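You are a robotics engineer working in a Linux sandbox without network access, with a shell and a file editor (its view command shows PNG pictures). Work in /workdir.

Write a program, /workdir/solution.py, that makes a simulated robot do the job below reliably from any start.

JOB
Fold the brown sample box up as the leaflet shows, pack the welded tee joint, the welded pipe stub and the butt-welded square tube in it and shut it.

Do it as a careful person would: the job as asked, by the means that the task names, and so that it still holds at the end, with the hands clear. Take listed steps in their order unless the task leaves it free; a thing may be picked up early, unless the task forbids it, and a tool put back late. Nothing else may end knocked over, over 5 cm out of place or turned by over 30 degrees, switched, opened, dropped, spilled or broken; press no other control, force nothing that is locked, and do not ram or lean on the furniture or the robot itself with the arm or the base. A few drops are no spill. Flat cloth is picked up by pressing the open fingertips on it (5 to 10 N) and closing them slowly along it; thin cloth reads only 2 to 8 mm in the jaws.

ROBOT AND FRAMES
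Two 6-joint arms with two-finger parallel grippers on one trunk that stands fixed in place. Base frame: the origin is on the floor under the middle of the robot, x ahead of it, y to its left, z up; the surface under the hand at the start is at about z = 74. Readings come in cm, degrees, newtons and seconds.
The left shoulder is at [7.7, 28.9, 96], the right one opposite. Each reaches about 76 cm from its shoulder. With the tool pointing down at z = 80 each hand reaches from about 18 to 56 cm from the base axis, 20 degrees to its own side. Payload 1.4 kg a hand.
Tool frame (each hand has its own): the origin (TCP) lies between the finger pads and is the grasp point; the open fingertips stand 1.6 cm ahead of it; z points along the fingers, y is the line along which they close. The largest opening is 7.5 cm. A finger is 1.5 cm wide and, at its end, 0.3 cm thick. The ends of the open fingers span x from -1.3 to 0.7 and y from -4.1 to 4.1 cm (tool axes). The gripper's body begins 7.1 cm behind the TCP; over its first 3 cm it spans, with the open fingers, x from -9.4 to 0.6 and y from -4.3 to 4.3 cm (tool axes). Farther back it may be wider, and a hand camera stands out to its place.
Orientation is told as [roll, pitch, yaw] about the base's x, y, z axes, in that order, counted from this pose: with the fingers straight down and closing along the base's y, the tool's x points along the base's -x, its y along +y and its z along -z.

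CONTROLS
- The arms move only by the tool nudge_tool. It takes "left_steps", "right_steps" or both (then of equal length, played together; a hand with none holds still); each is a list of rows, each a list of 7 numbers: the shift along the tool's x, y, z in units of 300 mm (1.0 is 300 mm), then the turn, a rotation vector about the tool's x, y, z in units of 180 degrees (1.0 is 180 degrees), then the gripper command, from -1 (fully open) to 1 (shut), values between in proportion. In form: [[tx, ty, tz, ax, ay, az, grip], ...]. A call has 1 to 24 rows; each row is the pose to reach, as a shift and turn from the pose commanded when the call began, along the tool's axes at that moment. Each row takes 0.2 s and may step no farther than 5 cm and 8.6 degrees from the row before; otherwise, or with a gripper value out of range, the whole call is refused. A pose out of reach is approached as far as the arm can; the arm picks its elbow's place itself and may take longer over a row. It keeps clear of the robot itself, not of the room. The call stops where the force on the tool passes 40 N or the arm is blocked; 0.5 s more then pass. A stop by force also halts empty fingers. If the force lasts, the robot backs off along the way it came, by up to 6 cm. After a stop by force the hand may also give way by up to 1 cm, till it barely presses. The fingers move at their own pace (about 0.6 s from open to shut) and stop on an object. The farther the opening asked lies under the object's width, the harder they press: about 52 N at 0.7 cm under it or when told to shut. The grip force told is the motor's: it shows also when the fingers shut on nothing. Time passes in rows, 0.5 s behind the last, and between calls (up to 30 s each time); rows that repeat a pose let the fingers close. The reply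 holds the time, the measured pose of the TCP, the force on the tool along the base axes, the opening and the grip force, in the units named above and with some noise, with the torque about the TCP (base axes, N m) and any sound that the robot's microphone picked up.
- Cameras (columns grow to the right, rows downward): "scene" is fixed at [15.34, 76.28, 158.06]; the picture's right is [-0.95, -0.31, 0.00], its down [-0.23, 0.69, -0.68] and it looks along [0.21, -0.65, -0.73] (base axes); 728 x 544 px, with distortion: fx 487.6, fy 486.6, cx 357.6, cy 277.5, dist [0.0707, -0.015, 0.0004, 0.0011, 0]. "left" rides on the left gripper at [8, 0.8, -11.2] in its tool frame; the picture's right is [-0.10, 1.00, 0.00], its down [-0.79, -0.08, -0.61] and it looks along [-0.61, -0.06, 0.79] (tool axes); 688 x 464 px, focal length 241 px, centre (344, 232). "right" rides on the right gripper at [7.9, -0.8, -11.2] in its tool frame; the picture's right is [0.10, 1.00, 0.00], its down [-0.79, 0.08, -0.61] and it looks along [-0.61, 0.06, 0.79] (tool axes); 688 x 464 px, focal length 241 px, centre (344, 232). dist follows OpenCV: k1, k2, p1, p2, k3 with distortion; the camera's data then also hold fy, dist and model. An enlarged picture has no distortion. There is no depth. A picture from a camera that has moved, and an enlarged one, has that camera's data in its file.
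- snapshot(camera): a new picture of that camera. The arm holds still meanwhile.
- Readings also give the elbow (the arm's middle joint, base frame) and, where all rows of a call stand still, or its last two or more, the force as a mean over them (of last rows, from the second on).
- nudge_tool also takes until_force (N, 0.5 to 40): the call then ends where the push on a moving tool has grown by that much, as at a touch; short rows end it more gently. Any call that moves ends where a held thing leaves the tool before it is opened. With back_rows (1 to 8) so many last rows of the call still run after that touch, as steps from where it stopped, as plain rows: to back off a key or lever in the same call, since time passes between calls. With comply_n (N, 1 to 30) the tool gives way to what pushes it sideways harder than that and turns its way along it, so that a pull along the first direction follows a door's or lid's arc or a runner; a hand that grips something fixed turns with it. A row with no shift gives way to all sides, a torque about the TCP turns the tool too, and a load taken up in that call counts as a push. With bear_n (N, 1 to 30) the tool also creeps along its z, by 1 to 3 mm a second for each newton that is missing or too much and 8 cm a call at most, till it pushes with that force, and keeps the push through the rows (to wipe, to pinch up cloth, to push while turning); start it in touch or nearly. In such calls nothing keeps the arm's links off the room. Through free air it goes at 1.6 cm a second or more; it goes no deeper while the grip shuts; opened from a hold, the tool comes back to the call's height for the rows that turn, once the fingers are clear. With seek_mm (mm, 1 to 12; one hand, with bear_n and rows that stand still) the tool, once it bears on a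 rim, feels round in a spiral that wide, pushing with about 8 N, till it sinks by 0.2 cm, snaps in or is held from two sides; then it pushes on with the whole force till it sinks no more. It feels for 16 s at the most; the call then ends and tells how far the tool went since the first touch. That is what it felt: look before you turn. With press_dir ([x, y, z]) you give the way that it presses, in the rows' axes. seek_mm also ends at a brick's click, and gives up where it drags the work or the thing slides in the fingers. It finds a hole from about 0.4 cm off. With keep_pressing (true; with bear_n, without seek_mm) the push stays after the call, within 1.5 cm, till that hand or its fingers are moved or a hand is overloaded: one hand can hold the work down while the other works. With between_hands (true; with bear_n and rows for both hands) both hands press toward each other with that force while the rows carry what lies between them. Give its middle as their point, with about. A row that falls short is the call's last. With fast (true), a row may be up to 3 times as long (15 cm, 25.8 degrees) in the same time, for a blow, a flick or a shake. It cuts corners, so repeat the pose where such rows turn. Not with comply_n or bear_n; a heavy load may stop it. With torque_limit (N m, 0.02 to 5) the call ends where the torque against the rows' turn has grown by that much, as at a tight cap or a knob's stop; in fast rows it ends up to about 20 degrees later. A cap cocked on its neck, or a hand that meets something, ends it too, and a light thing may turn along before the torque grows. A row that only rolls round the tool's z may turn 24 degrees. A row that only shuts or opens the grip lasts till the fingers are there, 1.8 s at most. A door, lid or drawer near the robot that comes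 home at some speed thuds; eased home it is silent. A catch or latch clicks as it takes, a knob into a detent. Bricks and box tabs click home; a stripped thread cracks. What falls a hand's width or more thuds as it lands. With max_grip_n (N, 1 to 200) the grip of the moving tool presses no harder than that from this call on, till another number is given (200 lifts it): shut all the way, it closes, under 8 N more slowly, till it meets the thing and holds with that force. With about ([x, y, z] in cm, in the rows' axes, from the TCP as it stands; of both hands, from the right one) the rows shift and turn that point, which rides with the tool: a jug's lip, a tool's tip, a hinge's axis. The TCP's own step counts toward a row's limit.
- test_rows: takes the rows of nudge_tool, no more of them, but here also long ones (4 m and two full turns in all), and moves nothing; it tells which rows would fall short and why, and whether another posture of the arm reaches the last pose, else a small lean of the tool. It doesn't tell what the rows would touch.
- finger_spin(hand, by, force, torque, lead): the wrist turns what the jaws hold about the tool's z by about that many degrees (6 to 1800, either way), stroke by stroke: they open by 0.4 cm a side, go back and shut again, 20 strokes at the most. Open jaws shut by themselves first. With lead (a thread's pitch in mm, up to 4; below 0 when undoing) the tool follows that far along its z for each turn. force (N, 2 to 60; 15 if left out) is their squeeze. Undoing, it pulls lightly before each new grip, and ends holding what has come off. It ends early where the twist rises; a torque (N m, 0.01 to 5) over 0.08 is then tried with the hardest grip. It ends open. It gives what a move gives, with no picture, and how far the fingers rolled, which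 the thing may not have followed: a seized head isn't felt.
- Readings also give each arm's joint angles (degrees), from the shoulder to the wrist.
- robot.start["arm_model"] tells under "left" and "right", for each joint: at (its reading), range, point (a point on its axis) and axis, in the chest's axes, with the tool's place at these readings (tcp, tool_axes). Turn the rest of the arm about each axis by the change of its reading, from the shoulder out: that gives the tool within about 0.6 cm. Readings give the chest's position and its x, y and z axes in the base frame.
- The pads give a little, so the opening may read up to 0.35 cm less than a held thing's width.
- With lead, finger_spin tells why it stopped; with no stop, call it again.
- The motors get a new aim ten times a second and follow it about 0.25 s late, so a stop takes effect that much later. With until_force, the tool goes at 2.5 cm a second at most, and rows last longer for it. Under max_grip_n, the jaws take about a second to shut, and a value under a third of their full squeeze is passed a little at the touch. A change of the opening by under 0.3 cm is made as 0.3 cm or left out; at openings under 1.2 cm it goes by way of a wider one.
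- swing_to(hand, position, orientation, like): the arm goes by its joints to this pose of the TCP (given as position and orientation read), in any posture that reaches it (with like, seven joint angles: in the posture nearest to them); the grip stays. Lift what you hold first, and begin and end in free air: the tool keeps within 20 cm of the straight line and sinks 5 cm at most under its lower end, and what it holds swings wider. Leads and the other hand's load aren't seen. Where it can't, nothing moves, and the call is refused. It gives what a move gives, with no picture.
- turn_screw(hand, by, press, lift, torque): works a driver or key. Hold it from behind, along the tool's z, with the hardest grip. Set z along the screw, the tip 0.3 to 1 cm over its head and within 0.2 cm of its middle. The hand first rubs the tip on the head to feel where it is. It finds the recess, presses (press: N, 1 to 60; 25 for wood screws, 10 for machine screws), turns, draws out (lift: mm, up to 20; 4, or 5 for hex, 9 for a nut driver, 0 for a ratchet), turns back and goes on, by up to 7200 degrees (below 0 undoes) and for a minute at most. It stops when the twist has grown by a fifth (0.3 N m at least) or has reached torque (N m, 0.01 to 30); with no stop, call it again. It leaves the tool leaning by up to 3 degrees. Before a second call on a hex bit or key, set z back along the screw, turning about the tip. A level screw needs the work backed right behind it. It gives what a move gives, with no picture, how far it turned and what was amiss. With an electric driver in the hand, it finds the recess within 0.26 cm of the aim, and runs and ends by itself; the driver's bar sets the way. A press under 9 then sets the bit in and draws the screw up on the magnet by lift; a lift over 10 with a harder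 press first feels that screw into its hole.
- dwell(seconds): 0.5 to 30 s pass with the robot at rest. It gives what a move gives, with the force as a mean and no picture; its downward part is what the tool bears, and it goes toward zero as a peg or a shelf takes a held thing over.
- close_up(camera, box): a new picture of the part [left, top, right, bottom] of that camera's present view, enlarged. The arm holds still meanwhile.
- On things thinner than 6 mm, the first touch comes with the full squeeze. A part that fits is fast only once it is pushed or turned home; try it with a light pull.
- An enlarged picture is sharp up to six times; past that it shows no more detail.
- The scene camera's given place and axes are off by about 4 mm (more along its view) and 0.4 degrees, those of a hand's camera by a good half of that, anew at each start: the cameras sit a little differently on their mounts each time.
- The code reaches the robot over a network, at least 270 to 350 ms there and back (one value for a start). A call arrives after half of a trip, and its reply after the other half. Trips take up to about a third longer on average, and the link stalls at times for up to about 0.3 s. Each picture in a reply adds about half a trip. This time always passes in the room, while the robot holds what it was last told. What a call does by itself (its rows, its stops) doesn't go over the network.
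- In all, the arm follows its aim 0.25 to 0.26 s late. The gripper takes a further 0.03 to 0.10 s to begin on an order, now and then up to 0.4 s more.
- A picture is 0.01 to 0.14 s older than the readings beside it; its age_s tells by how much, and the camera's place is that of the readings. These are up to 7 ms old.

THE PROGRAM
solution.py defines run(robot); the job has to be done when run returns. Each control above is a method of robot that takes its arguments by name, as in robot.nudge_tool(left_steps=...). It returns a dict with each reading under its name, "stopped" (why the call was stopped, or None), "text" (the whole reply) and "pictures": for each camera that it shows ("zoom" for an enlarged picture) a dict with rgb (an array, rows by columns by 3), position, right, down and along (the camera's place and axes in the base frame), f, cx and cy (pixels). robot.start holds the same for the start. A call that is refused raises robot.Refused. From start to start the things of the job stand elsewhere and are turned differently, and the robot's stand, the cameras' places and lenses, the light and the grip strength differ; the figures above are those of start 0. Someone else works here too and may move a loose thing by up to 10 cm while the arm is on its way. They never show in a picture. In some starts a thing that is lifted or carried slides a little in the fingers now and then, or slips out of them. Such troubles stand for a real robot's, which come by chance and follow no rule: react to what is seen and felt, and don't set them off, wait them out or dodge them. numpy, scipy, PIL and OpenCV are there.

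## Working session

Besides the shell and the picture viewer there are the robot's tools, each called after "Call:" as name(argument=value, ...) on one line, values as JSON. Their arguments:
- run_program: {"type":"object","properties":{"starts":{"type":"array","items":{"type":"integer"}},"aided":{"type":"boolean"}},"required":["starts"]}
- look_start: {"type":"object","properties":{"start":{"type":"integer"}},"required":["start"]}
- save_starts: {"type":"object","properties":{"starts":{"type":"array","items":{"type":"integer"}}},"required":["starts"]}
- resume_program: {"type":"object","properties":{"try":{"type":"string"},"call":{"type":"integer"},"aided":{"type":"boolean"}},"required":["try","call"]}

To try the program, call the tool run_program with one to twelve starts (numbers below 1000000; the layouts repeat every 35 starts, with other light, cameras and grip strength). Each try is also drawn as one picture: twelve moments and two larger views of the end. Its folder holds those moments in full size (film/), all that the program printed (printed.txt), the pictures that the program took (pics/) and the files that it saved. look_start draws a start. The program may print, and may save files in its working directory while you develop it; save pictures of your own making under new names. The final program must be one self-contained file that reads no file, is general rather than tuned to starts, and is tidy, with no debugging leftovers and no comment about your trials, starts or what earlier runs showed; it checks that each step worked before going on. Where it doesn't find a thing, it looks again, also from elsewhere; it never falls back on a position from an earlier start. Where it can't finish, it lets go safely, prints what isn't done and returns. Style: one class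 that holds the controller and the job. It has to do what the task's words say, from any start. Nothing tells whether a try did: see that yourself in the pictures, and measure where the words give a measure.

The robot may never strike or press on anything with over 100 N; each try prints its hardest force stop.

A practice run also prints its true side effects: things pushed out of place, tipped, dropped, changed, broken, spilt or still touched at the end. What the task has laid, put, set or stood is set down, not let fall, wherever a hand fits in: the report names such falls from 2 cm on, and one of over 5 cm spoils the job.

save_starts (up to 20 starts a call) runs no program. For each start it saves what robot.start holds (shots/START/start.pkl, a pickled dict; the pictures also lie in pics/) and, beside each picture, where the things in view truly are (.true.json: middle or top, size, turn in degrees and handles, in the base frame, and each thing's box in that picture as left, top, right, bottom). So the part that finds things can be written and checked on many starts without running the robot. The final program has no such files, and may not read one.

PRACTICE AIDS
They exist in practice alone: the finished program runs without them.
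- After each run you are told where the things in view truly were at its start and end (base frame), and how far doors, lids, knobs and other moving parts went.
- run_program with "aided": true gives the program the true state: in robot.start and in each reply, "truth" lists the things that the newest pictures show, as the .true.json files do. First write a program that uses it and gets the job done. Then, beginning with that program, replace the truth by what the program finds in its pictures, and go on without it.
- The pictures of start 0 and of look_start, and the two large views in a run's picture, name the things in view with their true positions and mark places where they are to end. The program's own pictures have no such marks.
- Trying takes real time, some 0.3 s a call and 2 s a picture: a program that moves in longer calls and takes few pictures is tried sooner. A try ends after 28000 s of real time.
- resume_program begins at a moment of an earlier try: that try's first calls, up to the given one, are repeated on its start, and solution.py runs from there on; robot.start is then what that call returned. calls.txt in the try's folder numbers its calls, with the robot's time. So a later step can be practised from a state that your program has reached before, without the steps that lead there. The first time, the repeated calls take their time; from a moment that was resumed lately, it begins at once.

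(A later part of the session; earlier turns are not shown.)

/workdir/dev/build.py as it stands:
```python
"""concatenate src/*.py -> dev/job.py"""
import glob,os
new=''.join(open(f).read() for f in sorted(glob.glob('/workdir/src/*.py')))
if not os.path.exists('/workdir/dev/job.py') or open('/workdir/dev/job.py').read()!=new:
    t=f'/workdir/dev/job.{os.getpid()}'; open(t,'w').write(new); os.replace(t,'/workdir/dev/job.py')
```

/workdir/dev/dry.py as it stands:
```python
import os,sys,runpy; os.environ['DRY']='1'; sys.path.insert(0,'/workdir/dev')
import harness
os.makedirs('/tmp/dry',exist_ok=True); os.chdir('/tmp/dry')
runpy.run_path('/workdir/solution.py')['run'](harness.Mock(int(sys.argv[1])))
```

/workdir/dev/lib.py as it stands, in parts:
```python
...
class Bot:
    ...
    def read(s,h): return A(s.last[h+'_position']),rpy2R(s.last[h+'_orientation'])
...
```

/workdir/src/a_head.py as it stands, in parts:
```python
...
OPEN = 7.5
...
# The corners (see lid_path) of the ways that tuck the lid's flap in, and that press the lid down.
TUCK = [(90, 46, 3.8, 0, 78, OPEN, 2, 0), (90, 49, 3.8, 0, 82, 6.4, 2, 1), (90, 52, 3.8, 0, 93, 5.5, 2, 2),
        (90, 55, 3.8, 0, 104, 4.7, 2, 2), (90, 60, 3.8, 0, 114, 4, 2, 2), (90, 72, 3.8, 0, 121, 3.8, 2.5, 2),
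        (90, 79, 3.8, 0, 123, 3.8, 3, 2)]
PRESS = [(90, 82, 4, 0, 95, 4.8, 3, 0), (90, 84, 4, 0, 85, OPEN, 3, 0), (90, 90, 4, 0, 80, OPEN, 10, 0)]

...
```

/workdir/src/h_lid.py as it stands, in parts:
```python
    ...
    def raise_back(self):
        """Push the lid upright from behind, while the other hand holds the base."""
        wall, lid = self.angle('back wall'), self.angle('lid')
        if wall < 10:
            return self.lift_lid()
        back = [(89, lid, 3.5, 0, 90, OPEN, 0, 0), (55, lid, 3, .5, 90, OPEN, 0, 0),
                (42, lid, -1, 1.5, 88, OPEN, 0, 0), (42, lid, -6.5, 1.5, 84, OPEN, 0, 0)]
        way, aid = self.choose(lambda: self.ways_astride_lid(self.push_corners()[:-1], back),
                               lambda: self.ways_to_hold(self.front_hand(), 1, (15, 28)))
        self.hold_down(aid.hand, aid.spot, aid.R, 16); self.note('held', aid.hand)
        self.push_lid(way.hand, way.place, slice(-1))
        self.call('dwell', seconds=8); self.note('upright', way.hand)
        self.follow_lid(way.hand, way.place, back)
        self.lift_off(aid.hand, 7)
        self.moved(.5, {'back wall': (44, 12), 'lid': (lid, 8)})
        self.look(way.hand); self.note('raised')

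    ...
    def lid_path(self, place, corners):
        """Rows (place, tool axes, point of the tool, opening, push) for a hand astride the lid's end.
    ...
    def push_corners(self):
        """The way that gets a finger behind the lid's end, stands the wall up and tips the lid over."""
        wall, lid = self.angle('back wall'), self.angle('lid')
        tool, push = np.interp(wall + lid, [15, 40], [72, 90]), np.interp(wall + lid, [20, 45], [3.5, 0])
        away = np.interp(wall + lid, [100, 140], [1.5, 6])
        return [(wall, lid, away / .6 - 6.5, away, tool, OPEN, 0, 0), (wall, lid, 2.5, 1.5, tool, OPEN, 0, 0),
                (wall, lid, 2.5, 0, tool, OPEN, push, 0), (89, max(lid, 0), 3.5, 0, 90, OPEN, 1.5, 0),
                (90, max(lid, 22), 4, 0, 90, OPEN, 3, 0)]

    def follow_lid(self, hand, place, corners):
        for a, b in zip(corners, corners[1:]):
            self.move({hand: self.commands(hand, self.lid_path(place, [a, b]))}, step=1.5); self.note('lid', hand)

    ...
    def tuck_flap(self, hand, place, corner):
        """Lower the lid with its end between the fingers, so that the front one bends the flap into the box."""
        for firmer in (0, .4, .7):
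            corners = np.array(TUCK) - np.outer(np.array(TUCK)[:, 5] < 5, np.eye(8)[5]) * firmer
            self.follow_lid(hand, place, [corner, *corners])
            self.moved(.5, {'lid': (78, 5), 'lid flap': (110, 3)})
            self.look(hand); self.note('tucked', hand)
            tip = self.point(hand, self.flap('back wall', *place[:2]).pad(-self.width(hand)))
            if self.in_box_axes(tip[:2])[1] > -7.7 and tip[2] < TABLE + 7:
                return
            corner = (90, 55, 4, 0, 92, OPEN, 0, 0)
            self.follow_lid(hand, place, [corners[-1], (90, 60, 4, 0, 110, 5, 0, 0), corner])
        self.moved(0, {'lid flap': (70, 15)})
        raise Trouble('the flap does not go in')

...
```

```bash
cat /tmp/dryall.txt | cut -c1-260
```

```text
0: calls 508 slides 4 low [] warns 0 [] []
1: calls 496 slides 5 low [] warns 0 [] []
2: calls 475 slides 3 low [] warns 0 [] []
3: calls 480 slides 3 low [] warns 0 [] []
4: calls 527 slides 6 low [] warns 0 [] []
5: calls 498 slides 5 low [] warns 0 [] []
6: calls 525 slides 7 low [1.4] warns 0 [] []
7: calls 470 slides 2 low [] warns 0 [] []
8: calls 552 slides 7 low [] warns 0 [] []
9: calls 456 slides 2 low [] warns 0 [] []
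10: calls 517 slides 5 low [] warns 0 [] []
11: calls 522 slides 5 low [] warns 0 [] []
12: calls 489 slides 4 low [] warns 2 ['34 gap 39.1 joint 29 plat 0.1', '36 gap 39.3 joint 8 plat 0.1'] []
13: calls 507 slides 6 low [] warns 0 [] []
14: calls 470 slides 4 low [] warns 0 [] []
15: calls 491 slides 4 low [] warns 0 [] []
16: calls 483 slides 4 low [] warns 0 [] []
17: calls 514 slides 5 low [] warns 0 [] []
18: calls 624 slides 11 low [-19.0, -2.6, 2.8] warns 3 ['103 gap 41.0 joint 1 plat 36.5', '106 gap 37.4 joint 1 plat 26.2'] ['fold the sides up: the box cannot be brought within reach']
19: calls 482 slides 6 low [] warns 0 [] []
20: calls 526 slides 6 low [] warns 0 [] []
21: calls 478 slides 3 low [] warns 0 [] []
22: calls 481 slides 4 low [] warns 0 [] []
23: calls 539 slides 6 low [] warns 0 [] []
24: calls 475 slides 3 low [] warns 0 [] []
25: calls 525 slides 5 low [] warns 0 [] []
26: calls 523 slides 6 low [] warns 0 [] []
27: calls 487 slides 5 low [] warns 0 [] []
28: calls 522 slides 6 low [] warns 2 ['33 gap 41.1 joint 23 plat 0.1', '35 gap 41.5 joint 8 plat 0.1'] []
29: calls 488 slides 5 low [] warns 0 [] []
30: calls 538 slides 8 low [] warns 0 [] []
31: calls 546 slides 8 low [] warns 0 [] []
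32: calls 535 slides 6 low [] warns 0 [] []
33: calls 538 slides 7 low [] warns 0 [] []
34: calls 440 slides 2 low [] warns 0 [] []
```

```bash
cd /workdir; python3 - <<'E'
def sub(f,a,b,n=1):
    s=open(f).read(); assert s.count(a)>=1,(f,a); assert n!=1 or s.count(a)==1,(f,a,s.count(a)); open(f,'w').write(s.replace(a,b))
A,H='src/a_head.py','src/h_lid.py'
s=open(A).read(); i=s.index('TUCK = ['); j=s.index('PRESS = [')
s=s[:i]+'''TUCK = [(90, 38, 3.2, 0, 90, OPEN, 2, 1.5), (90, 48, 3.2, 0, 78, OPEN, 2, 1), (90, 50, 3.2, 0, 80, 6.1, 2, 1),
        (90, 52, 3.2, 0, 90, 5.4, 2, 1.5), (90, 55, 3.2, 0, 100, 4.8, 2, 2), (90, 60, 3.2, 0, 113, 4.1, 2, 2),
        (90, 70, 3.2, 0, 124, 3.8, 2.5, 2), (90, 78, 3.2, 0, 126, 3.8, 3, 2)]
'''+s[j:]
open(A,'w').write(s)
sub(H,"(89, max(lid, 0), 3.5, 0, 90, OPEN, 1.5, 0),\n                (90, max(lid, 22), 4, 0, 90, OPEN, 3, 0)]","(89, max(lid, 0), 3, 0, 90, OPEN, 1.5, 1),\n                (90, max(lid, 22), 3.2, 0, 90, OPEN, 3, 2)]")
sub(H,"back = [(89, lid, 3.5, 0,","back = [(89, lid, 3, 0,")
sub(H,"self.lid_path(place, [a, b]))}, step=1.5); self","self.lid_path(place, [a, b]))}, step=1.5, max_grip_n=12); self")
E
```

```text
(no output)
```

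Call:
resume_program(try="092_start39", call=505, aided=true)

```text
start 39: the program ran to its end; ended at 1341 s after 54 calls; force stops 0; side effects: sample box lid is still touched; picture: runs/096_start39/film.png
truly, at the start (base frame, cm): brown sample box middle [39.6, 5.4, 74.1], turned -14.0 degrees; welded tee joint middle [52.7, -20.7, 75.3], turned -139.0 degrees; brown sample box inside top [39.6, 5.6, 74.3], turned -14.0 degrees; welded pipe stub middle [39.6, -27.1, 75.3], turned 174.0 degrees; butt-welded square tube middle [56.2, -36.1, 75.2], turned -174.0 degrees; brown sample box left side middle [27.1, 8.6, 74.1], turned to 0.0 degrees (shut 90.0, open 0.0); brown sample box left front ear middle [24.4, -2.3, 74.1], turned to -0.0 degrees (shut 90.0, open 0.0); brown sample box front wall middle [36.7, -5.5, 74.1], turned to -0.0 degrees (shut 90.0, open 0.0); brown sample box wall top middle [36.0, -8.4, 74.1], turned to -0.0 degrees (shut 90.0, open 0.0); brown sample box left back ear middle [30.0, 19.5, 74.1], turned to 0.0 degrees (shut 90.0, open 0.0); brown sample box inner wall middle [35.2, -11.3, 74.1], turned to -0.0 degrees (shut 90.0, open 0.0); brown sample box back wall middle [42.4, 16.4, 74.1], turned to -0.0 degrees (shut 90.0, open 0.0); brown sample box right side middle [52.0, 2.2, 74.1], turned to 0.0 degrees (shut 90.0, open 0.0); brown sample box right front ear middle [49.1, -8.7, 74.1], turned to -0.0 degrees (shut 90.0, open 0.0); brown sample box left lid wing middle [33.8, 30.1, 74.1], turned to 0.0 degrees (shut 90.0, open 0.0); brown sample box right back ear middle [54.8, 13.1, 74.1], turned to 0.0 degrees (shut 90.0, open 0.0)
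truly, at the end (base frame, cm): brown sample box middle [39.6, 8.6, 74.1], turned -11.0 degrees; welded tee joint middle [33.6, 9.7, 75.6], turned -103.0 degrees; brown sample box inside top [39.6, 8.8, 74.3], turned -11.0 degrees; welded pipe stub middle [38.8, 8.5, 75.6], turned -43.0 degrees; butt-welded square tube middle [44.1, 6.9, 75.5], turned -110.0 degrees; brown sample box lid flap middle [38.3, 2.1, 86.1], turned to 69.9 degrees (shut 90.0, open 0.0); brown sample box wall top middle [37.9, 0.4, 79.5], turned to 87.7 degrees (shut 90.0, open 0.0); brown sample box lid middle [40.0, 10.7, 83.5], turned to 66.0 degrees (shut 90.0, open 0.0); brown sample box inner wall middle [38.0, 0.8, 76.9], turned to 91.5 degrees (shut 90.0, open 0.0); brown sample box front wall middle [37.9, 0.1, 76.8], turned to 89.5 degrees (shut 90.0, open 0.0); brown sample box left lid wing middle [30.2, 11.4, 81.9], turned to 87.6 degrees (shut 90.0, open 0.0); brown sample box left front ear middle [30.8, 1.9, 76.8], turned to 89.6 degrees (shut 90.0, open 0.0); brown sample box right lid wing middle [49.4, 7.5, 81.9], turned to 87.2 degrees (shut 90.0, open 0.0); brown sample box left side middle [29.6, 10.7, 76.8], turned to 89.1 degrees (shut 90.0, open 0.0); brown sample box right side middle [49.6, 6.6, 76.8], turned to 89.1 degrees (shut 90.0, open 0.0); brown sample box back wall middle [41.4, 17.4, 76.8], turned to 84.1 degrees (shut 90.0, open 0.0)
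truly, parts that move: brown sample box left side turns from 90 (shut) to 0 (open) degrees: 0 at the start, 0 to 89.1 on the way, 89.1 at the end; brown sample box left front ear turns from 90 (shut) to 0 (open) degrees: -0 at the start, -0 to 89.6 on the way, 89.6 at the end; brown sample box front wall turns from 90 (shut) to 0 (open) degrees: -0 at the start, -0 to 89.5 on the way, 89.5 at the end; brown sample box wall top turns from 90 (shut) to 0 (open) degrees: -0 at the start, -0 to 87.8 on the way, 87.7 at the end; brown sample box left back ear turns from 90 (shut) to 0 (open) degrees: 0 at the start, 0 to 92.3 on the way, 92.3 at the end; brown sample box inner wall turns from 90 (shut) to 0 (open) degrees: -0 at the start, -0 to 91.5 on the way, 91.5 at the end; brown sample box back wall turns from 90 (shut) to 0 (open) degrees: -0 at the start, -0 to 90.5 on the way, 84.1 at the end; brown sample box right side turns from 90 (shut) to 0 (open) degrees: 0 at the start, 0 to 89.1 on the way, 89.1 at the end
7 |38.3,5.3,-12
[541] lid w3.82 g0 F[-2  2  1] tips [-0.4 -6.9 10.5] [-0.4 -3.3 11.9] z[ 0.36  0.33 -0.87] T: BW=85 L=71 LF=87 LLW=87 RLW=87 |38.4,5.7,-12
[542] lid w3.24 g1 F[-2  4  3] tips [-0.3 -6.8  8.6] [-0.3 -4.1 10.3] z[ 0.37  0.5  -0.79] T: BW=86 L=78 LF=88 LLW=88 RLW=88 |38.7,6.3,-12
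[543] lid w3.31 g5 F[-4  7  8] tips [-0.2 -7.   8.3] [-0.2 -4.3 10.2] z[ 0.38  0.54 -0.75] T: BW=86 L=78 LF=88 LLW=88 RLW=88 |38.7,6.3,-12
[545] look [68, 40] [-0.  -0.3  0.1] LF+22 BAD
[545] tucked w3.31 g5 F[-4  7  8] tips [-0.6 -7.8  8.1] [-0.5 -5.1 10. ] z[ 0.39  0.53 -0.75] T: BW=86 L=78 LF=88 LLW=88 RLW=88 |38.7,6.3,-12
[546] lid w4.98 g0 F[ 2 -3  0] tips [-0.1 -7.1 10.4] [-0.1 -2.4 12.1] z[ 0.38  0.31 -0.87] T: BW=85 L=70 LF=82 LLW=88 RLW=87 |38.9,6.8,-12
[547] lid w7.50 g0 F[ 2 -4  2] tips [-0.1 -8.9 12.5] [-0.2 -1.4 12.8] z[ 0.37  0.04 -0.93] T: BW=84 L=65 LF=70 LLW=88 RLW=87 |38.9,6.8,-12
[548] lid w7.50 g0 F[ 0 -2  0] tips [-0.6 -7.3 15.5] [-0.5  0.2 15.4] z[ 0.35 -0.02 -0.94] T: BW=80 L=57 LF=70 LLW=88 RLW=86 |38.9,6.8,-12
[549] lid w7.50 g0 F[1 0 4] tips [-0.7 -7.8 16.3] [-0.7 -0.4 14.9] z[ 0.36 -0.17 -0.92] T: BW=81 L=58 LF=70 LLW=88 RLW=86 |38.9,6.8,-12
[550] lid w6.31 g0 F[ 5 -4  1] tips [-0.7 -7.5 14.8] [-0.7 -1.3 13.7] z[ 0.35 -0.16 -0.92] T: BW=83 L=62 LF=70 LLW=88 RLW=87 |38.9,6.7,-12
[551] lid w5.41 g0 F[-2  3  0] tips [-0.7 -7.  13.5] [-0.6 -1.6 13.5] z[ 0.36 -0.01 -0.93] T: BW=84 L=63 LF=70 LLW=88 RLW=87 |38.9,6.7,-12
[552] lid w4.22 g0 F[-2  1  1] tips [-0.6 -6.4 12.2] [-0.5 -2.2 12.9] z[ 0.36  0.14 -0.92] T: BW=84 L=66 LF=77 LLW=88 RLW=87 |38.9,6.7,-12
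[553] lid w3.55 g0 F[-3  3  1] tips [-0.5 -6.5 10.5] [-0.5 -3.2 11.7] z[ 0.35  0.33 -0.87] T: BW=85 L=72 LF=83 LLW=88 RLW=87 |39.0,6.9,-12
[554] lid w2.98 g2 F[ 3 -6  2] tips [-0.3 -6.6  8.6] [-0.3 -4.1 10.2] z[ 0.37  0.5  -0.79] T: BW=86 L=78 LF=83 LLW=88 RLW=88 |39.2,7.4,-12
[555] lid w3.03 g4 F[-4  5  8] tips [-0.3 -6.7  8.3] [-0.3 -4.3 10. ] z[ 0.38  0.54 -0.75] T: BW=86 L=78 LF=83 LLW=88 RLW=88 |39.2,7.4,-12
[557] look [48, 40] [-0.2 -0.2  0.1] LF+27 BAD
[557] tucked w3.03 g4 F[-4  5  8] tips [-0.6 -8.   8.3] [-0.5 -5.6 10. ] z[ 0.38  0.54 -0.75] T: BW=86 L=78 LF=83 LLW=88 RLW=88 |39.2,7.4,-12
[558] lid w4.99 g0 F[-1 -1 -2] tips [-0.2 -6.9 10.3] [-0.2 -2.2 12. ] z[ 0.37  0.31 -0.87] T: BW=85 L=70 LF=75 LLW=88 RLW=87 |39.6,8.6,-11
[559] lid w7.49 g0 F[ 0  0 -1] tips [-0.2 -8.9 12.5] [-0.2 -1.4 12.8] z[ 0.37  0.04 -0.93] T: BW=84 L=66 LF=70 LLW=88 RLW=87 |39.6,8.6,-11
the flap does not go in
```

```bash
cd /workdir; head -32 runs/096_start39/printed.txt | sed 's/ LLW.*|/ |/' | cut -c1-200; ls runs/096_start39/
```

```text
[505] choose  7.9 [ 38.39   7.16 -13.14]
[505] chose  left (0, -1, 22) 0 7.9
[512] held w7.47 g0 F[4 0 9] T: BW=37 LF=60 |38.8,7.2,-13
[516] lid w7.50 g0 F[1 2 1] tips [-0.1 20.  11. ] [-0.1 27.5 10.6] z[ 0.38 -0.05 -0.92] T: BW=37 LF=60 |38.8,7.2,-13
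[517] lid w7.50 g0 F[-4  0  0] tips [-0.2 18.2 10.9] [-0.2 25.7 10.3] z[ 0.37 -0.07 -0.93] T: BW=37 LF=61 |38.7,7.0,-13
[518] lid w7.50 g0 F[-4  3 -1] tips [-0.4  1.  18.9] [-0.3  8.5 18.7] z[ 0.36 -0.03 -0.93] T: BW=86 L=6 LF=60 |38.7,7.0,-13
[519] lid w7.50 g0 F[-2  4 -1] tips [-0.5 -4.3 17.6] [-0.5  3.2 17.4] z[ 0.36 -0.03 -0.93] T: BW=90 L=23 LF=60 |38.6,6.7,-13
[523] looked  T: BW=90 L=23 LF=60 |38.6,6.7,-13
MARK over call 523 t 1287.8
[524] lid w7.50 g0 F[-4  5  0] tips [-0.6 -6.7 15.9] [-0.5  0.8 15.9] z[ 0.36 -0.   -0.93] T: BW=90 L=33 LF=60 |38.2,5.3,-12
[525] lid w7.51 g0 F[ 3 -2  9] tips [-0.5 -6.9 16.6] [-0.5  0.6 15.5] z[ 0.38 -0.13 -0.92] T: BW=90 L=35 LF=58 |38.2,5.3,-12
[526] lid w7.50 g12 F[0 2 9] tips [-0.5 -7.  16.5] [-0.5  0.4 15.5] z[ 0.38 -0.12 -0.92] T: BW=90 L=36 LF=59 |38.2,5.3,-12
[527] lid w7.35 g8 F[-2  1  6] tips [-0.4 -7.7 14.7] [-0.4 -0.4 14.8] z[ 0.37  0.01 -0.93] T: BW=90 L=41 LF=63 |38.2,5.3,-12
[528] lid w6.83 g8 F[ 3 -5  7] tips [-0.4 -7.4 13. ] [-0.4 -0.7 14.3] z[ 0.37  0.18 -0.91] T: BW=89 L=46 LF=75 |38.2,5.3,-12
[529] lid w6.19 g8 F[ 3 -5  5] tips [-0.4 -6.8 10.9] [-0.4 -1.2 13.5] z[ 0.37  0.38 -0.84] T: BW=85 L=56 LF=87 |38.3,5.3,-12
[530] lid w5.84 g7 F[-5  6  6] tips [-0.5 -6.8  8.7] [-0.4 -2.1 12.2] z[ 0.37  0.54 -0.75] T: BW=84 L=65 LF=93 |38.3,5.3,-12
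[531] lid w5.86 g13 F[-2 -2  8] tips [-0.6 -6.9  7.6] [-0.4 -2.4 11.4] z[ 0.38  0.59 -0.71] T: BW=85 L=68 LF=92 |38.4,5.6,-13
[533] look [67, 0] [0.1 0.3 0.5] BW+5 L-4 LF+18 RLW-4 BAD
[533] tucked w5.86 g13 F[-2 -2  8] tips [-0.5 -6.   7.6] [-0.3 -1.5 11.4] z[ 0.39  0.59 -0.71] T: BW=85 L=68 LF=92 |38.4,5.7,-13
[534] lid w5.82 g11 F[ 3 -6  4] tips [-0.4 -4.9 11.2] [-0.3  0.3 13.8] z[ 0.38  0.4  -0.83] T: BW=84 L=55 LF=93 |38.4,5.6,-13
[535] lid w7.50 g0 F[0 0 2] tips [-0.3 -7.7 12.7] [-0.2 -0.2 13.4] z[ 0.38  0.09 -0.92] T: BW=89 L=51 LF=70 |38.4,5.6,-12
[536] lid w7.47 g0 F[ 1  0 -1] tips [-0.6 -7.2 15.3] [-0.5  0.3 15.3] z[ 0.35 -0.01 -0.94] T: BW=85 L=49 LF=69 |38.3,5.3,-12
[537] lid w7.47 g0 F[ 6 -5  1] tips [-0.6 -8.4 15.5] [-0.6 -1.1 13.9] z[ 0.35 -0.19 -0.92] T: BW=87 L=55 LF=69 |38.3,5.3,-12
[538] lid w6.21 g0 F[-2  3 -1] tips [-0.6 -7.5 15. ] [-0.6 -1.4 13.8] z[ 0.35 -0.17 -0.92] T: BW=87 L=56 LF=69 |38.3,5.3,-12
[539] lid w5.49 g0 F[-5  5  0] tips [-0.4 -7.2 13.5] [-0.5 -1.7 13.5] z[ 0.36 -0.01 -0.93] T: BW=87 L=59 LF=71 |38.3,5.3,-12
[540] lid w4.50 g0 F[ 2 -4  2] tips [-0.4 -6.8 12.3] [-0.4 -2.4 13. ] z[ 0.36  0.13 -0.92] T: BW=84 L=66 LF=81 |38.3,5.3,-12
[541] lid w3.82 g0 F[-2  2  1] tips [-0.4 -6.9 10.5] [-0.4 -3.3 11.9] z[ 0.36  0.33 -0.87] T: BW=85 L=71 LF=87 |38.4,5.7,-12
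[542] lid w3.24 g1 F[-2  4  3] tips [-0.3 -6.8  8.6] [-0.3 -4.1 10.3] z[ 0.37  0.5  -0.79] T: BW=86 L=78 LF=88 |38.7,6.3,-12
[543] lid w3.31 g5 F[-4  7  8] tips [-0.2 -7.   8.3] [-0.2 -4.3 10.2] z[ 0.38  0.54 -0.75] T: BW=86 L=78 LF=88 |38.7,6.3,-12
[545] look [68, 40] [-0.  -0.3  0.1] LF+22 BAD
[545] tucked w3.31 g5 F[-4  7  8] tips [-0.6 -7.8  8.1] [-0.5 -5.1 10. ] z[ 0.39  0.53 -0.75] T: BW=86 L=78 LF=88 |38.7,6.3,-12
[546] lid w4.98 g0 F[ 2 -3  0] tips [-0.1 -7.1 10.4] [-0.1 -2.4 12.1] z[ 0.38  0.31 -0.87] T: BW=85 L=70 LF=82 |38.9,6.8,-12
calls.txt
film
film.png
mark_523.pkl
ov_509.png
ov_515.png
ov_523.png
ov_533.png
ov_545.png
ov_557.png
pics
printed.txt
solution.py
view_509.pkl
view_515.pkl
view_523.pkl
view_533.pkl
view_545.pkl
view_557.pkl
```

```bash
cd /workdir; python3 - <<'E'
def sub(f,a,b,n=1):
    s=open(f).read(); assert s.count(a)>=1,(f,a); assert n!=1 or s.count(a)==1,(f,a,s.count(a)); open(f,'w').write(s.replace(a,b))
A,H='src/a_head.py','src/h_lid.py'
s=open(A).read(); i=s.index('TUCK = ['); j=s.index('PRESS = [')
s=s[:i]+'''TUCK = [(90, 22, 2.5, 0, 50, OPEN, 3, 1), (90, 22, 4.5, 0, 49, 7.1, 3, 2), (90, 22, 4.5, 0, 53, 6.5, 3, 3),
        (90, 22, 4.5, 0, 58, 5.9, 3, 4), (90, 22, 4.5, 0, 63, 5.1, 3, 5), (90, 22, 4.5, 0, 68, 3.9, 3, 5),
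        (90, 45, 4.5, 0, 90, 3.9, 2.5, 3.5), (90, 62, 4.5, 0, 106, 3.9, 2.5, 2), (90, 79, 4.5, 0, 122, 3.9, 3, 1)]
'''+s[j:]
open(A,'w').write(s)
sub(H,"(89, max(lid, 0), 3, 0, 90, OPEN, 1.5, 1),\n                (90, max(lid, 22), 3.2, 0, 90, OPEN, 3, 2)]","(89, max(lid, 0), 2.7, 0, 90, OPEN, 1.5, 0),\n                (90, max(lid, 20), 2.5, 0, 75, OPEN, 3, 1)]")
sub(H,"for firmer in (0, .4, .7):","for firmer in (0,):")
E
python3 dev/dry.py 39
```

```text
[505] choose  7.9 [ 38.39   7.16 -13.14]
[505] chose  left (0, -1, 22) 0 7.9
MARK over call 523 t 1246.9
```

Call:
resume_program(try="092_start39", call=505, aided=true)

```text
start 39: the program ran to its end; ended at 1350 s after 37 calls; force stops 0; side effects: none; picture: runs/097_start39/film.png
truly, at the start (base frame, cm): brown sample box middle [39.6, 5.4, 74.1], turned -14.0 degrees; welded tee joint middle [52.7, -20.7, 75.3], turned -139.0 degrees; brown sample box inside top [39.6, 5.6, 74.3], turned -14.0 degrees; welded pipe stub middle [39.6, -27.1, 75.3], turned 174.0 degrees; butt-welded square tube middle [56.2, -36.1, 75.2], turned -174.0 degrees; brown sample box left side middle [27.1, 8.6, 74.1], turned to 0.0 degrees (shut 90.0, open 0.0); brown sample box left front ear middle [24.4, -2.3, 74.1], turned to -0.0 degrees (shut 90.0, open 0.0); brown sample box front wall middle [36.7, -5.5, 74.1], turned to -0.0 degrees (shut 90.0, open 0.0); brown sample box wall top middle [36.0, -8.4, 74.1], turned to -0.0 degrees (shut 90.0, open 0.0); brown sample box left back ear middle [30.0, 19.5, 74.1], turned to 0.0 degrees (shut 90.0, open 0.0); brown sample box inner wall middle [35.2, -11.3, 74.1], turned to -0.0 degrees (shut 90.0, open 0.0); brown sample box back wall middle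 [42.4, 16.4, 74.1], turned to -0.0 degrees (shut 90.0, open 0.0); brown sample box right side middle [52.0, 2.2, 74.1], turned to 0.0 degrees (shut 90.0, open 0.0); brown sample box right front ear middle [49.1, -8.7, 74.1], turned to -0.0 degrees (shut 90.0, open 0.0); brown sample box left lid wing middle [33.8, 30.1, 74.1], turned to 0.0 degrees (shut 90.0, open 0.0); brown sample box right back ear middle [54.8, 13.1, 74.1], turned to 0.0 degrees (shut 90.0, open 0.0)
truly, at the end (base frame, cm): brown sample box middle [37.9, 5.3, 74.1], turned -12.0 degrees; brown sample box inside top [38.0, 5.5, 74.3], turned -12.0 degrees; brown sample box wall top middle [36.2, -2.9, 79.5], turned to 87.7 degrees (shut 90.0, open 0.0); brown sample box inner wall middle [36.3, -2.5, 76.9], turned to 91.5 degrees (shut 90.0, open 0.0); brown sample box lid middle [38.0, 5.8, 79.1], turned to 91.9 degrees (shut 90.0, open 0.0); brown sample box front wall middle [36.2, -3.2, 76.8], turned to 89.5 degrees (shut 90.0, open 0.0); brown sample box lid flap middle [36.4, -2.2, 76.6], turned to 88.4 degrees (shut 90.0, open 0.0); brown sample box left front ear middle [29.1, -1.4, 76.8], turned to 89.6 degrees (shut 90.0, open 0.0); brown sample box left lid wing middle [28.4, 7.5, 77.0], turned to 88.1 degrees (shut 90.0, open 0.0); brown sample box left side middle [28.0, 7.4, 76.8], turned to 89.5 degrees (shut 90.0, open 0.0); brown sample box right side middle [47.9, 3.2, 76.8], turned to 89.5 degrees (shut 90.0, open 0.0); brown sample box back wall middle [39.7, 13.8, 76.8], turned to 90.4 degrees (shut 90.0, open 0.0); brown sample box left back ear middle [32.5, 14.9, 76.8], turned to 90.0 degrees (shut 90.0, open 0.0)
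truly, parts that move: brown sample box left side turns from 90 (shut) to 0 (open) degrees: 0 at the start, 0 to 89.5 on the way, 89.5 at the end; brown sample box left front ear turns from 90 (shut) to 0 (open) degrees: -0 at the start, -0 to 89.6 on the way, 89.6 at the end; brown sample box front wall turns from 90 (shut) to 0 (open) degrees: -0 at the start, -0 to 89.5 on the way, 89.5 at the end; brown sample box wall top turns from 90 (shut) to 0 (open) degrees: -0 at the start, -0 to 87.8 on the way, 87.7 at the end; brown sample box left back ear turns from 90 (shut) to 0 (open) degrees: 0 at the start, 0 to 92.3 on the way, 90 at the end; brown sample box inner wall turns from 90 (shut) to 0 (open) degrees: -0 at the start, -0 to 91.5 on the way, 91.5 at the end; brown sample box back wall turns from 90 (shut) to 0 (open) degrees: -0 at the start, -0 to 90.5 on the way, 90.4 at the end; brown sample box right side turns from 90 (shut) to 0 (open) degrees: 0 at the start, 0 to 89.5 on the way, 89.5 at the end
7 10.6] z[ 0.38 -0.05 -0.92] T: BW=37 LF=60 LLW=87 RLW=84 |38.8,7.2,-13
[517] lid w7.50 g0 F[-3  0 -2] tips [-0.1 18.2 10.9] [-0.1 25.7 10.4] z[ 0.37 -0.07 -0.93] T: BW=37 LF=61 LLW=87 RLW=84 |38.7,6.9,-13
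[518] lid w7.50 g0 F[-2  3 -2] tips [-0.3  1.1 19.4] [-0.2  8.6 19.2] z[ 0.37 -0.03 -0.93] T: BW=86 L=6 LF=59 LLW=87 RLW=84 |38.7,6.9,-13
[519] lid w7.50 g0 F[2 1 1] tips [-0.4 -3.8 20.4] [-0.3  3.4 18.3] z[ 0.36 -0.26 -0.9 ] T: BW=90 L=21 LF=59 LLW=87 RLW=84 |38.6,6.7,-13
[523] looked  T: BW=90 L=21 LF=59 LLW=87 RLW=84 |38.6,6.7,-13
MARK over call 523 t 1288.0
[524] lid w7.50 g0 F[6 0 1] tips [-0.7 -2.6 22.8] [-0.8  3.1 17.9] z[ 0.35 -0.61 -0.72] T: BW=90 L=21 LF=59 LLW=87 RLW=84 |37.9,5.3,-12
[525] lid w7.22 g0 F[0 0 2] tips [-0.8 -1.6 21. ] [-0.9  3.8 16.3] z[ 0.35 -0.62 -0.71] T: BW=90 L=20 LF=71 LLW=87 RLW=84 |37.9,5.3,-12
[526] lid w6.66 g0 F[-1 -1  1] tips [-0.9 -1.3 20.1] [-1.   3.9 16. ] z[ 0.34 -0.58 -0.74] T: BW=90 L=21 LF=86 LLW=87 RLW=84 |37.9,5.3,-12
[527] lid w5.98 g0 F[-6  0  1] tips [-0.8 -1.2 19.2] [-0.9  3.8 15.9] z[ 0.34 -0.51 -0.79] T: BW=90 L=22 LF=101 LLW=87 RLW=84 |37.9,5.3,-12
[528] lid w5.13 g1 F[2 0 2] tips [-0.9 -1.  18.6] [-1.   3.6 16.1] z[ 0.34 -0.45 -0.83] T: BW=90 L=23 LF=113 LLW=87 RLW=84 |37.9,5.3,-12
[529] lid w3.82 g3 F[-2  0  6] tips [-0.9  0.2 17.7] [-0.9  3.7 16.1] z[ 0.34 -0.37 -0.86] T: BW=90 L=22 LF=136 LLW=87 RLW=84 |37.9,5.3,-12
[530] lid w3.82 g3 F[-2  0  3] tips [-0.8 -3.8 14.1] [-0.8  0.1 14. ] z[ 0.35 -0.02 -0.93] T: BW=90 L=43 LF=136 LLW=87 RLW=85 |37.9,5.3,-12
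[531] lid w3.83 g4 F[-2  2  3] tips [-0.8 -5.8 10.4] [-0.7 -2.1 11.4] z[ 0.36  0.24 -0.9 ] T: BW=89 L=62 LF=136 LLW=87 RLW=87 |37.9,5.3,-12
[532] lid w3.87 g6 F[-4  3  3] tips [-0.8 -6.5  6.3] [-0.7 -3.2  8.3] z[ 0.37  0.48 -0.8 ] T: BW=87 L=82 LF=136 LLW=88 RLW=88 |38.0,5.4,-12
[534] look [26, 45] [0.3 0.8 0.1] BW+3 LF-26 RLW-4 BAD
[534] tucked w3.87 g6 F[-4  3  3] tips [-0.6 -5.2  6.3] [-0.4 -1.9  8.4] z[ 0.37  0.48 -0.8 ] T: BW=87 L=82 LF=136 LLW=88 RLW=88 |38.0,5.4,-12
[535] lid w4.91 g15 F[ 0 -2  5] tips [-0.7 -7.   7.6] [-0.6 -2.2  8.4] z[ 0.37  0.15 -0.92] T: BW=89 L=79 LF=113 LLW=88 RLW=88 |37.9,5.3,-12
[536] lid w7.47 g0 F[ 4 -5  0] tips [ -0.9 -10.7   6.8] [-0.9 -3.2  6.3] z[ 0.35 -0.07 -0.94] T: BW=90 L=89 LF=91 LLW=88 RLW=88 |37.9,5.3,-12
[537] lid w7.47 g0 F[-1  0 11] tips [ -1.  -10.6   6.7] [-1.  -3.2  5.6] z[ 0.35 -0.14 -0.93] T: BW=90 L=92 LF=88 LLW=88 RLW=88 |37.9,5.3,-12
[542] end  T: BW=90 L=92 LF=88 LLW=88 RLW=88 |37.9,5.3,-12
```

```bash
cd /workdir; wc -l src/*.py dev/harness.py; cat solution.py; ls runs | tail -12
```

```text
   198 src/a_head.py
   250 src/b_arm.py
   332 src/c_see.py
   147 src/d_find.py
   103 src/d_room.py
   177 src/e_fold.py
   136 src/f_plan.py
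   218 src/g_steps.py
   140 src/h_lid.py
   164 src/i_pack.py
   103 src/j_job.py
   140 dev/harness.py
  2108 total
import sys; sys.path.insert(0,'/workdir/dev')
from harness import *
def run(robot):
    b=Dev(robot,('092_start39',505)); b.show=('BW','L','LF','LLW','RLW'); b.task='shut the lid'
    try: b.shut_lid()
    except Trouble as t: print(t)
091_start65
091_start66
091_start67
092_start39
092_start48
092_start62
092_start67
093_start39
094_start62
095_start39
096_start39
097_start39
```

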